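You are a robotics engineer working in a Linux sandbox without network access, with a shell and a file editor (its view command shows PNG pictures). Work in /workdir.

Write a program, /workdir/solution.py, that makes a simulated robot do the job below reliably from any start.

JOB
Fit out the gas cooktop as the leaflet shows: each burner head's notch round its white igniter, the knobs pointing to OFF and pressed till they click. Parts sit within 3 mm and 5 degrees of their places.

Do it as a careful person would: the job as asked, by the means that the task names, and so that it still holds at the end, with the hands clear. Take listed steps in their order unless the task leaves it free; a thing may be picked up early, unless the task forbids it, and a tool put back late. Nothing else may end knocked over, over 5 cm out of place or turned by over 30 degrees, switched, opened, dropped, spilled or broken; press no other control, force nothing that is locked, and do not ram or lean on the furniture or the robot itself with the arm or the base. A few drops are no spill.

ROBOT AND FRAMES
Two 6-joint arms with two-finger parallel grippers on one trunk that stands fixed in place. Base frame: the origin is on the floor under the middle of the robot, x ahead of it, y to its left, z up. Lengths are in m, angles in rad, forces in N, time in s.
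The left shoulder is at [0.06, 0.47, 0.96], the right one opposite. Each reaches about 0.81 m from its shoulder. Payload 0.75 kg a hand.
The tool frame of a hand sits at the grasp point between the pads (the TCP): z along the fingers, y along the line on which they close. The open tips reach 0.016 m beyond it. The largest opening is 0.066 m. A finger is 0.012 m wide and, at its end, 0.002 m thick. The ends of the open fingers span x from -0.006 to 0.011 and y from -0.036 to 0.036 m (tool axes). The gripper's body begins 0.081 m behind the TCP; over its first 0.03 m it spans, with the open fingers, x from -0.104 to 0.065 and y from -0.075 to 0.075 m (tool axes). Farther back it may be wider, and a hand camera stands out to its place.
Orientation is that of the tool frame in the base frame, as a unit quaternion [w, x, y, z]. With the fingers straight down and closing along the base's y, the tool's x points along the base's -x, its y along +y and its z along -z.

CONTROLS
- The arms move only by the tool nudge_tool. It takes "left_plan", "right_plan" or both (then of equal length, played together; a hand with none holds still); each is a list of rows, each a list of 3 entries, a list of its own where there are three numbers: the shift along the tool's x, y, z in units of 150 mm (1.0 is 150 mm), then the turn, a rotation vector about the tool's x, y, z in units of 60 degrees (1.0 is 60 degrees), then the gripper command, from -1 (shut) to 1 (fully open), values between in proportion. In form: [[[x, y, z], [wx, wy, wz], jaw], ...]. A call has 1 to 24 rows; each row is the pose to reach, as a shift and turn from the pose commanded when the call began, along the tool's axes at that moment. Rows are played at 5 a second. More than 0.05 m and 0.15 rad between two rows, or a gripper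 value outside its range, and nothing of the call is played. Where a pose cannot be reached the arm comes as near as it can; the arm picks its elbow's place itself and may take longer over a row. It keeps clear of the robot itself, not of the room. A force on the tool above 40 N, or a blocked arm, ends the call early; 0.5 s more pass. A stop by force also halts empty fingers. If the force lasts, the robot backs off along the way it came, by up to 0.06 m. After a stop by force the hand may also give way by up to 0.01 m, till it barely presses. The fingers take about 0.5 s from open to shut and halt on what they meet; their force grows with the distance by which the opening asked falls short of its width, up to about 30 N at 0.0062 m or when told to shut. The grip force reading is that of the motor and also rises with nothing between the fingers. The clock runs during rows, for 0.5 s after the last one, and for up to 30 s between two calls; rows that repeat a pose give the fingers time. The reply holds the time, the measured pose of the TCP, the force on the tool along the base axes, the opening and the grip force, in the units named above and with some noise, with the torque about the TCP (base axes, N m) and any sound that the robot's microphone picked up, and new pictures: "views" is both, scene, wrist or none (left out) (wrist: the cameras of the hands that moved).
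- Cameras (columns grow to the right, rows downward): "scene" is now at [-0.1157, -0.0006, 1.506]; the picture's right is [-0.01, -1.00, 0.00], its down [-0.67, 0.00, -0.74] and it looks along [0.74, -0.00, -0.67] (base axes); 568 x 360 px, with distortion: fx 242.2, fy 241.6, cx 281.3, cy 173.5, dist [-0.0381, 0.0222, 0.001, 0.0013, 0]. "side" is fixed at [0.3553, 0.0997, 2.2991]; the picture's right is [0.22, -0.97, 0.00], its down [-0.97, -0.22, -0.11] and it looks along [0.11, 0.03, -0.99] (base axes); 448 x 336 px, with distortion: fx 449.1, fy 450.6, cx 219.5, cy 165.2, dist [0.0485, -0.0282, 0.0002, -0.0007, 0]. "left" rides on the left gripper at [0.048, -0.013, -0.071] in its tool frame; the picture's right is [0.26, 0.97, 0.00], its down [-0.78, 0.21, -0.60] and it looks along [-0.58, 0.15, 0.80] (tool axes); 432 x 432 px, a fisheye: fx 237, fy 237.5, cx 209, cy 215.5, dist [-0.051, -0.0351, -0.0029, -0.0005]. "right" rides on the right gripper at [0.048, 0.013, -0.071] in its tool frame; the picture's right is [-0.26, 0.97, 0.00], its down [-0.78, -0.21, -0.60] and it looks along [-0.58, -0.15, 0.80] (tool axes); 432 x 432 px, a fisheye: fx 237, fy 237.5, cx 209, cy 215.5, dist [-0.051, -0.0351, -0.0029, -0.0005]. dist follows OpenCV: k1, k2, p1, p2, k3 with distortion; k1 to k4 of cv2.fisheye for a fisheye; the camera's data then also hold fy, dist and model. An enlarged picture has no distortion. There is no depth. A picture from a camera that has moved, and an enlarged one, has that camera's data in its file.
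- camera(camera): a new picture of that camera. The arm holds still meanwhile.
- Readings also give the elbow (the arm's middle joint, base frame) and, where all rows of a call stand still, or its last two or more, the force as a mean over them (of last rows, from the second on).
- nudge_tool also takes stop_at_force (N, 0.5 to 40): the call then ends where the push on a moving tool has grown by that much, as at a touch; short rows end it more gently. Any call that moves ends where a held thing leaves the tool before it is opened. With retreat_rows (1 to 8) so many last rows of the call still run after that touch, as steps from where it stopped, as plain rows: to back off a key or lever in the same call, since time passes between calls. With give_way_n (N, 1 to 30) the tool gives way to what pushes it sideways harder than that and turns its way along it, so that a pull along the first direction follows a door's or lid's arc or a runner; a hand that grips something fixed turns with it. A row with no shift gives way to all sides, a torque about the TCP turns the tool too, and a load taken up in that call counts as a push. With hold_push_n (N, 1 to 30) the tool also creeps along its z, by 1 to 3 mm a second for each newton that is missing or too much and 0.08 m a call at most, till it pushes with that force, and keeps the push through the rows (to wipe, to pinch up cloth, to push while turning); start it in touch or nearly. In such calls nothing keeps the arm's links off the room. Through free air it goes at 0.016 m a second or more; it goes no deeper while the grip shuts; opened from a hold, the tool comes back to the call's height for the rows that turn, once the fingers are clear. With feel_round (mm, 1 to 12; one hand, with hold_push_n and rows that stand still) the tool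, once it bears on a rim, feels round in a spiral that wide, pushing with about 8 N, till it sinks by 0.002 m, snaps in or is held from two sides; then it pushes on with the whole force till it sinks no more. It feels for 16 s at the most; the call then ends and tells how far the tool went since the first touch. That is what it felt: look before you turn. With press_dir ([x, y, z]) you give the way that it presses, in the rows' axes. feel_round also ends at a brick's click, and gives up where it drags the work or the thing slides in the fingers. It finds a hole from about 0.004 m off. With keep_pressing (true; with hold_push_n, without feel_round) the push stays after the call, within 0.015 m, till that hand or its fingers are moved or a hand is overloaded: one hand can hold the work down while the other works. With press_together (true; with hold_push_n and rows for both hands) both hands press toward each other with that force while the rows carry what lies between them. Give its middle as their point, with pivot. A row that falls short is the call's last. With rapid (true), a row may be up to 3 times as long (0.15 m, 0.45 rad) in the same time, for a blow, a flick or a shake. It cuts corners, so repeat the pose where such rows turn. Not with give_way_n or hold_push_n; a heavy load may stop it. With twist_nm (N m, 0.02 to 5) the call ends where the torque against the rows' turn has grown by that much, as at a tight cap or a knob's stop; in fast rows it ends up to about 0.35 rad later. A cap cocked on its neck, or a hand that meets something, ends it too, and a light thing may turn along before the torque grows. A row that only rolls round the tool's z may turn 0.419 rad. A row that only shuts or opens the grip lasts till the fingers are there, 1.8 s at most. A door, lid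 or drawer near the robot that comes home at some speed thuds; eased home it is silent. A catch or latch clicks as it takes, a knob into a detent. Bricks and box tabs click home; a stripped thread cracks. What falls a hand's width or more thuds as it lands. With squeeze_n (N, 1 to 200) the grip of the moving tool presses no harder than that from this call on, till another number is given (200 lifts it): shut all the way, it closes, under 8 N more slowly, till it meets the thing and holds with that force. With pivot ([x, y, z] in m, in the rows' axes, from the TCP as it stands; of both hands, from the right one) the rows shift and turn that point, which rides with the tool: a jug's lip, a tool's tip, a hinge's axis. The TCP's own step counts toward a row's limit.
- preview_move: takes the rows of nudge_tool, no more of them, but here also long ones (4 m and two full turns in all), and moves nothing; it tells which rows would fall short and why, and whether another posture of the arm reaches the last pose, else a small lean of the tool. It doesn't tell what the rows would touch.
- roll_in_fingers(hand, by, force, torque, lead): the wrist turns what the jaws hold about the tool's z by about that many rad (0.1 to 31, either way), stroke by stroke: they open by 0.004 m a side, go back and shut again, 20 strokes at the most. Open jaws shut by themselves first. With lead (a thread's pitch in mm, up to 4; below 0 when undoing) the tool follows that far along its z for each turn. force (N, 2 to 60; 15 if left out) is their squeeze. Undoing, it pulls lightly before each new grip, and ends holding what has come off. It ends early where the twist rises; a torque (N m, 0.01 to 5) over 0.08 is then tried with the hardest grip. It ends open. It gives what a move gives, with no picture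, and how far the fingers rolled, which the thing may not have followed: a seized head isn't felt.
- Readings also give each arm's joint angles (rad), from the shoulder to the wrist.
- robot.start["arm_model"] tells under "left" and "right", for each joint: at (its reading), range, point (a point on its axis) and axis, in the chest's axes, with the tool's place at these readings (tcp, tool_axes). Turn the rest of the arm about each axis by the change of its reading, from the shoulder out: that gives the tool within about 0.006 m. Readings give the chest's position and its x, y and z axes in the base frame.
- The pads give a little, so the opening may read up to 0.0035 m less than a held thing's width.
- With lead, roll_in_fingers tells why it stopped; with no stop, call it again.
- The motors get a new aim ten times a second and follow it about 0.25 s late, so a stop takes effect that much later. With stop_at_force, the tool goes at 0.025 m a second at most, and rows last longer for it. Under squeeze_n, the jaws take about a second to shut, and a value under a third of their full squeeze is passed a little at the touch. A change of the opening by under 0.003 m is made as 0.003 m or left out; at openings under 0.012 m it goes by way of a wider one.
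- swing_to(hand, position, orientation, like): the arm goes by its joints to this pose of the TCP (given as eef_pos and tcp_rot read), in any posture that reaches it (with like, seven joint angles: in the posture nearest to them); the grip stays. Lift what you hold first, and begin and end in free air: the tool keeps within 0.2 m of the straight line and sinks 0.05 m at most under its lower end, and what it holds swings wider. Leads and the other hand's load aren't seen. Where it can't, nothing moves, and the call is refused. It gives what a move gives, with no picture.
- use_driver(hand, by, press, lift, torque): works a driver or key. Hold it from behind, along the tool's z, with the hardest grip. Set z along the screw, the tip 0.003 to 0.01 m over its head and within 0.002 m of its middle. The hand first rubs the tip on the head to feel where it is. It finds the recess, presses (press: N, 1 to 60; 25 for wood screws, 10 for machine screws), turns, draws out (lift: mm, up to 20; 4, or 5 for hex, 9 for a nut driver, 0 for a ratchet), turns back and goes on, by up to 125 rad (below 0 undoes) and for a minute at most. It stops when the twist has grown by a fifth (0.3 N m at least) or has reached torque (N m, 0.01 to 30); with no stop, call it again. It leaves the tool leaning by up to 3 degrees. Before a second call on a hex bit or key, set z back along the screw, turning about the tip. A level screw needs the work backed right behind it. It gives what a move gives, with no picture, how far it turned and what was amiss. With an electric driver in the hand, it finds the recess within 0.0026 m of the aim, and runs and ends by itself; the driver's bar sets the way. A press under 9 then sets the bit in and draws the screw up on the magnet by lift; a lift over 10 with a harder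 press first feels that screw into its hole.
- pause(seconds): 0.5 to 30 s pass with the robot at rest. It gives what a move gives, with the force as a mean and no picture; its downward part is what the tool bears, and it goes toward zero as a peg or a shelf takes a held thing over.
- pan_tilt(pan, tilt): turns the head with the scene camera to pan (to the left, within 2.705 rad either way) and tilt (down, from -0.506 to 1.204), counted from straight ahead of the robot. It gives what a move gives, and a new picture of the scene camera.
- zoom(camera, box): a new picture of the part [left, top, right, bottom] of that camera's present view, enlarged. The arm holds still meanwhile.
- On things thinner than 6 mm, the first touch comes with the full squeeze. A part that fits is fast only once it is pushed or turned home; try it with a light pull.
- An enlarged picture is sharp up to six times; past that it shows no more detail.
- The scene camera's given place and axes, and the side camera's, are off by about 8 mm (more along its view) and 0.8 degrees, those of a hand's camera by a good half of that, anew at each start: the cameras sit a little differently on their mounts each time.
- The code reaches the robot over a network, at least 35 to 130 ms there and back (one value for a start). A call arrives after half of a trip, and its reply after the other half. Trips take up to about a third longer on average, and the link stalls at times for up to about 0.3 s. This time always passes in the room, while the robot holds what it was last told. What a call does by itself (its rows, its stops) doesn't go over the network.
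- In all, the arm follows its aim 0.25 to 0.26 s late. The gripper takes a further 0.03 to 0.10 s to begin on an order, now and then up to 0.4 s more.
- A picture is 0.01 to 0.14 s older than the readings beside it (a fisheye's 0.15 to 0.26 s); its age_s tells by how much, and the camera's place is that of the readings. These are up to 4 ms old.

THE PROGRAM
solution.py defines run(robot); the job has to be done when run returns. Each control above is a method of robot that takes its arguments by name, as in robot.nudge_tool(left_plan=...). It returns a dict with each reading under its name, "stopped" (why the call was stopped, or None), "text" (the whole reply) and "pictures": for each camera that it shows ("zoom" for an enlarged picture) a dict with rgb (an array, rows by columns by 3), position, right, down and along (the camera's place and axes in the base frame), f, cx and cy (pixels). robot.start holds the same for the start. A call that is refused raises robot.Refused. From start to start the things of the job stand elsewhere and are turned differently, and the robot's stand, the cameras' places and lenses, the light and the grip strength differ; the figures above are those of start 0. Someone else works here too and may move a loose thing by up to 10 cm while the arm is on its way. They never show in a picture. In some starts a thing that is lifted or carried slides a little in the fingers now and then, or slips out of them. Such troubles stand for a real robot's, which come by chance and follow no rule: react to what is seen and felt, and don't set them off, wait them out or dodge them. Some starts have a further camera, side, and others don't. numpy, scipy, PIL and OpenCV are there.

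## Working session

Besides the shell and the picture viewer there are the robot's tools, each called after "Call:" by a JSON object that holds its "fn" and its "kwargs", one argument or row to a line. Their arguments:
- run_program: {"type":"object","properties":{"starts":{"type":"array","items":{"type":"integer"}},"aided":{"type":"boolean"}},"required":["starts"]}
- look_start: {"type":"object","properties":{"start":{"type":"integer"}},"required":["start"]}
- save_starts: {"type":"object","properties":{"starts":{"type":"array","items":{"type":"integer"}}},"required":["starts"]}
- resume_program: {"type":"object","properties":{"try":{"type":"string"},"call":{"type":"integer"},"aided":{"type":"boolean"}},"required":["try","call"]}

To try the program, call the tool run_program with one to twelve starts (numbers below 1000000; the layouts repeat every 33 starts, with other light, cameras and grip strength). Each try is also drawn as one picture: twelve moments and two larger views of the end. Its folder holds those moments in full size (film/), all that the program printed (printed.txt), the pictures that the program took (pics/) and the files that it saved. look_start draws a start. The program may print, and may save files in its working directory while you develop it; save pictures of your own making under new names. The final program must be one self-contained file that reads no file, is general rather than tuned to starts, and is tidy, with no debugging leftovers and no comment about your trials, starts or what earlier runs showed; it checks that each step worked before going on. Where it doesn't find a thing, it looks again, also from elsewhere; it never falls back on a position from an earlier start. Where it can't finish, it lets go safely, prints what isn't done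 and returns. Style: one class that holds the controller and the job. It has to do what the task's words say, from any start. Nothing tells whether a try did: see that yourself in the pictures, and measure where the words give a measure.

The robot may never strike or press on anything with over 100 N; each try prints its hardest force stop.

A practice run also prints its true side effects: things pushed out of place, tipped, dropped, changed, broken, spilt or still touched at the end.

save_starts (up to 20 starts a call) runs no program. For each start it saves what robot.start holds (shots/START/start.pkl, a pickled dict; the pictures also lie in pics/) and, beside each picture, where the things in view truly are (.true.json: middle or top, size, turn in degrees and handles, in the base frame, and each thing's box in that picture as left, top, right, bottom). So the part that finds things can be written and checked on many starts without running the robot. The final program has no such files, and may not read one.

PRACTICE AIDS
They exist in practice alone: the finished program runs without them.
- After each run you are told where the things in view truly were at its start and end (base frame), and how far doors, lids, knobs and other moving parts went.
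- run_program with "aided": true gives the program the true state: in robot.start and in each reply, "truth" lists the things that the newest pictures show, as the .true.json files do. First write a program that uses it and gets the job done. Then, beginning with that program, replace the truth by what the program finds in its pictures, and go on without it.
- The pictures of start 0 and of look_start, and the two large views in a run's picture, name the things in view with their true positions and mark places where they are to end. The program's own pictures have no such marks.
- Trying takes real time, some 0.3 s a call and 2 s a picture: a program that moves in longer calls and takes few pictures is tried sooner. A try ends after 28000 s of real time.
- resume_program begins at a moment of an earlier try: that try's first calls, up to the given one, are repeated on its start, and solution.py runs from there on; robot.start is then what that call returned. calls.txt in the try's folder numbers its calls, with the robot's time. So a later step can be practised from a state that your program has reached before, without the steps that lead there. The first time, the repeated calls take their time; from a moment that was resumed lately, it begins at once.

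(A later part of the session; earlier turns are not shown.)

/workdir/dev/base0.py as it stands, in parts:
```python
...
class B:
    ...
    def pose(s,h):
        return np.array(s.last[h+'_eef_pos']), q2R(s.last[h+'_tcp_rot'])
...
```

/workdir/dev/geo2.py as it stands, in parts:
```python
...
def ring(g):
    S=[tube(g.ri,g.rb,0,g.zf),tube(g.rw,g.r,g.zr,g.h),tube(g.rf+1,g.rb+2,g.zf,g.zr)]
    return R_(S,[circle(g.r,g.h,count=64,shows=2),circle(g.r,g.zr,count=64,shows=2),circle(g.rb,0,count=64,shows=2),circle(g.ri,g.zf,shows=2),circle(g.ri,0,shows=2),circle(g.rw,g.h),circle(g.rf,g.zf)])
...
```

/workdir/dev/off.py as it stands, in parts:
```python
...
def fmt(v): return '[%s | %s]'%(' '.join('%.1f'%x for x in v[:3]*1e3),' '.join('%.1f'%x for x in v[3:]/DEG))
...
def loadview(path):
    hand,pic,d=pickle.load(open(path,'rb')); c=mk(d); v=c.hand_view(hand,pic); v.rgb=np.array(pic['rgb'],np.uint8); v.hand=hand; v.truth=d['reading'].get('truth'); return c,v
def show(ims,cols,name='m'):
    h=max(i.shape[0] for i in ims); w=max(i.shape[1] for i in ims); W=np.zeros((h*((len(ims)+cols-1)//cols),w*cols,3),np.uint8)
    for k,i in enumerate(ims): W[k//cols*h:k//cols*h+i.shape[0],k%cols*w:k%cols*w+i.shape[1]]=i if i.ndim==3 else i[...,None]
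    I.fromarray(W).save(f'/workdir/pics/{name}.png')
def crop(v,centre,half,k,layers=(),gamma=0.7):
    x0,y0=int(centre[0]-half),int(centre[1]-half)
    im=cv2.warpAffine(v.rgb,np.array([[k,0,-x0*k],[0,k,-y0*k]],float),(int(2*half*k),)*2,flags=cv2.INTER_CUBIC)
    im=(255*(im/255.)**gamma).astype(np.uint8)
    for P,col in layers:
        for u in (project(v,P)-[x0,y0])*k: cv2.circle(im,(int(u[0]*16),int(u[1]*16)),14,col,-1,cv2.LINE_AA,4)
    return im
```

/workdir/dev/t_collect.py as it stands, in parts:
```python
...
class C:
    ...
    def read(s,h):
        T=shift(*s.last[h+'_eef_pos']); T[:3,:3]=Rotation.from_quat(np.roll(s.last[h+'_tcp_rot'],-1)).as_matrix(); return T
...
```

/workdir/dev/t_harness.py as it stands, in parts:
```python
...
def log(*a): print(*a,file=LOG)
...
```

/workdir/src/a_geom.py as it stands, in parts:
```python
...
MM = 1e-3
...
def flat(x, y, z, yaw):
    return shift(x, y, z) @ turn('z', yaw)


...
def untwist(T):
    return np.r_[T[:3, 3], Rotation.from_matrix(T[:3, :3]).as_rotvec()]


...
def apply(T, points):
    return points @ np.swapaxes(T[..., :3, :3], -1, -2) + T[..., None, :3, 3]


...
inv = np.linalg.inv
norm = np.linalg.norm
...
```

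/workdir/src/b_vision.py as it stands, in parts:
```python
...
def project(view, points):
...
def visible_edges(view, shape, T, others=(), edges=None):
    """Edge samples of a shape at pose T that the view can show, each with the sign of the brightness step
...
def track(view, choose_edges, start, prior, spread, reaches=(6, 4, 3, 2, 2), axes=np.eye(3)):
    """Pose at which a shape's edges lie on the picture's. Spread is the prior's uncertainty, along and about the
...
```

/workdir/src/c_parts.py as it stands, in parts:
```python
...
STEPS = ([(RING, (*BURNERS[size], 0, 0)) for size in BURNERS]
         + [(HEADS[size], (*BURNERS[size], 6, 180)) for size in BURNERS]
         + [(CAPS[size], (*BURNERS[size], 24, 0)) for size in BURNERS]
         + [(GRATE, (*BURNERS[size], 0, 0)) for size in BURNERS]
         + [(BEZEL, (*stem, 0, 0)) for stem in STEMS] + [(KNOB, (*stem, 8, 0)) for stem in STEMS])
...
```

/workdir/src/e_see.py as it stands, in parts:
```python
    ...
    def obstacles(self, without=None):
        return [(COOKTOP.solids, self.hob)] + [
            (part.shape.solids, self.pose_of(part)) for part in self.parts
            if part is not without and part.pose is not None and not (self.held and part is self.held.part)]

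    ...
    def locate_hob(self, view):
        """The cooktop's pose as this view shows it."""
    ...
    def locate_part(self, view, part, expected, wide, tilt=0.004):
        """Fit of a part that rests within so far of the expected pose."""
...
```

```bash
cd /workdir; cat > dev/ri.py <<'E'
exec(open('/workdir/dev/off.py').read())
import re
ims=[]
for r in sorted(glob.glob('/workdir/runs/02[48]_start*')):
    for n,tr in re.findall(r'^(\d+) INSPECT drip ring.*TRUE (.*)',open(r+'/log.txt').read(),re.M):
        c,v=loadview(f'{r}/view_{n}.pkl'); T=v.tool
        i=int(np.argmin([norm((c.hob@c.parts[i].place)[:2,3]-T[:2,3]) for i in (0,1)])); p=c.parts[i]; goal=flat(*STEPS[i][1][:2]*np.array(MM),0,0) if 0 else flat(STEPS[i][1][0]*MM,STEPS[i][1][1]*MM,0,0)
        v.in_hand=[(p.shape.solids,c.hob@goal)]; h=c.locate_hob(v); G=h.pose@goal
        f=c.locate_part(v,p,G,0.006,0.1)
        others=c.obstacles(p)
        g=f
        for k in range(3): g=track(v,lambda T:visible_edges(v,p.shape,T,others),g.pose,g.pose,[0.01,0.01,0.01,0.1,0.1,0.1],(3,2,2))
        print(r[-10:],n,tr,fmt(untwist(inv(G)@f.pose)),'%.2f %d'%(f.support,f.count),fmt(untwist(inv(G)@g.pose)),'%.2f'%g.support,np.sqrt(np.diag(inv(g.weight+np.eye(6)*1e-3)))[:5]*[1e3,1e3,1e3,57,57])
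        if r.endswith('028_start2') and n in('124','92'):
            E=visible_edges(v,p.shape,f.pose,others); ims.append(crop(v,project(v,G[:3,3]),150,2.2,[(apply(f.pose,E[:,:3]),(255,0,255))]))
show(ims,2)
E
timeout 200 python3 dev/ri.py
```

```text
024_start0 60 (0.3 1.6 0.0 tilt 0 yaw 0) [0.6 0.2 0.0 | -0.5 0.5 0.0] 0.71 74 [0.6 0.2 0.0 | -0.5 0.5 0.0] 0.71 [0.12 0.27 0.22 0.24 0.17]
024_start0 83 (-0.7 -1.6 0.0 tilt 0 yaw 0) [-0.9 -1.4 0.2 | 0.2 0.3 -0.0] 0.70 79 [-0.9 -1.4 0.2 | 0.2 0.2 -0.0] 0.70 [0.25 0.11 0.22 0.21 0.21]
024_start1 75 (0.8 -0.3 0.0 tilt 0 yaw 0) [0.2 0.2 0.4 | -0.1 0.0 0.0] 0.76 86 [0.2 0.2 0.4 | -0.1 0.0 0.0] 0.77 [0.16 0.26 0.26 0.24 0.19]
024_start1 99 (1.1 -0.6 0.0 tilt 0 yaw 0) [1.7 0.9 0.5 | 0.0 -0.0 -0.0] 0.85 93 [1.7 0.9 0.5 | 0.0 0.0 -0.0] 0.85 [0.36 0.12 0.45 0.25 0.23]
024_start2 62 (0.2 1.5 0.0 tilt 0 yaw 0) [0.1 0.6 0.5 | -0.1 0.3 -0.0] 0.79 83 [0.1 0.6 0.5 | -0.1 0.3 -0.0] 0.79 [0.31 0.17 0.41 0.29 0.22]
024_start2 86 (0.4 -1.5 0.0 tilt 0 yaw 0) [0.9 0.5 0.1 | -0.1 -0.0 0.0] 0.80 87 [0.9 0.5 0.1 | -0.0 -0.0 0.0] 0.81 [0.26 0.12 0.38 0.24 0.24]
024_start3 60 (1.9 1.7 0.0 tilt 0 yaw 0) [0.8 0.4 -0.2 | 0.1 -0.2 -0.0] 0.72 73 [0.8 0.4 -0.2 | 0.1 -0.2 -0.0] 0.72 [0.11 0.27 0.23 0.25 0.18]
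024_start3 83 (0.1 -0.4 0.0 tilt 0 yaw 0) [0.3 0.1 0.3 | 0.0 0.1 -0.0] 0.80 88 [0.3 0.1 0.3 | 0.0 0.1 -0.0] 0.80 [0.26 0.12 0.23 0.21 0.19]
028_start0 56 (1.0 1.0 0.0 tilt 0 yaw 0) [0.9 1.1 -0.9 | 0.4 0.1 0.0] 0.60 62 [0.2 0.5 -0.2 | -0.0 0.1 0.0] 0.69 [0.13 0.27 0.22 0.23 0.17]
028_start0 80 (1.0 -1.0 0.0 tilt 0 yaw 0) [-0.1 -0.9 0.1 | 0.2 0.1 -0.0] 0.74 80 [-0.1 -0.9 0.1 | 0.2 0.1 -0.0] 0.74 [0.24 0.12 0.23 0.21 0.2 ]
028_start1 85 (1.5 -0.9 0.0 tilt 0 yaw 0) [0.1 0.1 0.5 | -0.1 0.2 0.0] 0.81 88 [0.1 0.1 0.5 | -0.1 0.2 0.0] 0.81 [0.17 0.27 0.27 0.23 0.19]
028_start1 111 (-2.1 -1.3 0.0 tilt 0 yaw 0) [-1.3 -0.0 0.3 | -0.0 -0.0 -0.0] 0.85 93 [-1.3 -0.0 0.3 | -0.0 -0.0 -0.1] 0.85 [0.29 0.11 0.38 0.25 0.23]
028_start2 66 (8.1 5.7 3.0 tilt 3 yaw 0) [6.0 5.3 3.0 | -1.4 2.7 -0.0] 0.79 100 [6.0 5.3 3.1 | -1.4 2.7 -0.0] 0.80 [0.25 0.13 0.31 0.27 0.2 ]
028_start2 92 (1.8 -2.1 0.0 tilt 0 yaw 0) [0.3 -1.1 0.1 | 0.0 -0.1 -0.0] 0.74 80 [0.3 -1.1 0.1 | 0.0 -0.1 -0.0] 0.74 [0.15 0.25 0.23 0.23 0.18]
028_start2 124 (2.2 1.0 3.0 tilt 3 yaw 0) [2.3 -4.8 0.6 | 1.1 -1.5 0.0] 0.49 52 [2.3 -4.7 0.7 | 1.2 -1.4 0.0] 0.48 [0.28 0.3  0.51 0.33 0.27]
028_start3 54 (1.6 1.0 0.0 tilt 0 yaw 0) [2.5 2.2 -2.6 | 0.9 -0.2 -0.0] 0.65 58 [2.5 2.2 -2.6 | 0.9 -0.2 0.0] 0.66 [0.14 0.31 0.23 0.22 0.2 ]
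028_start3 80 (-0.2 0.0 0.0 tilt 0 yaw 0) [-0.4 -0.5 0.3 | 0.0 0.2 0.0] 0.73 76 [-0.4 -0.5 0.3 | 0.1 0.2 0.0] 0.73 [0.27 0.13 0.23 0.23 0.2 ]
```

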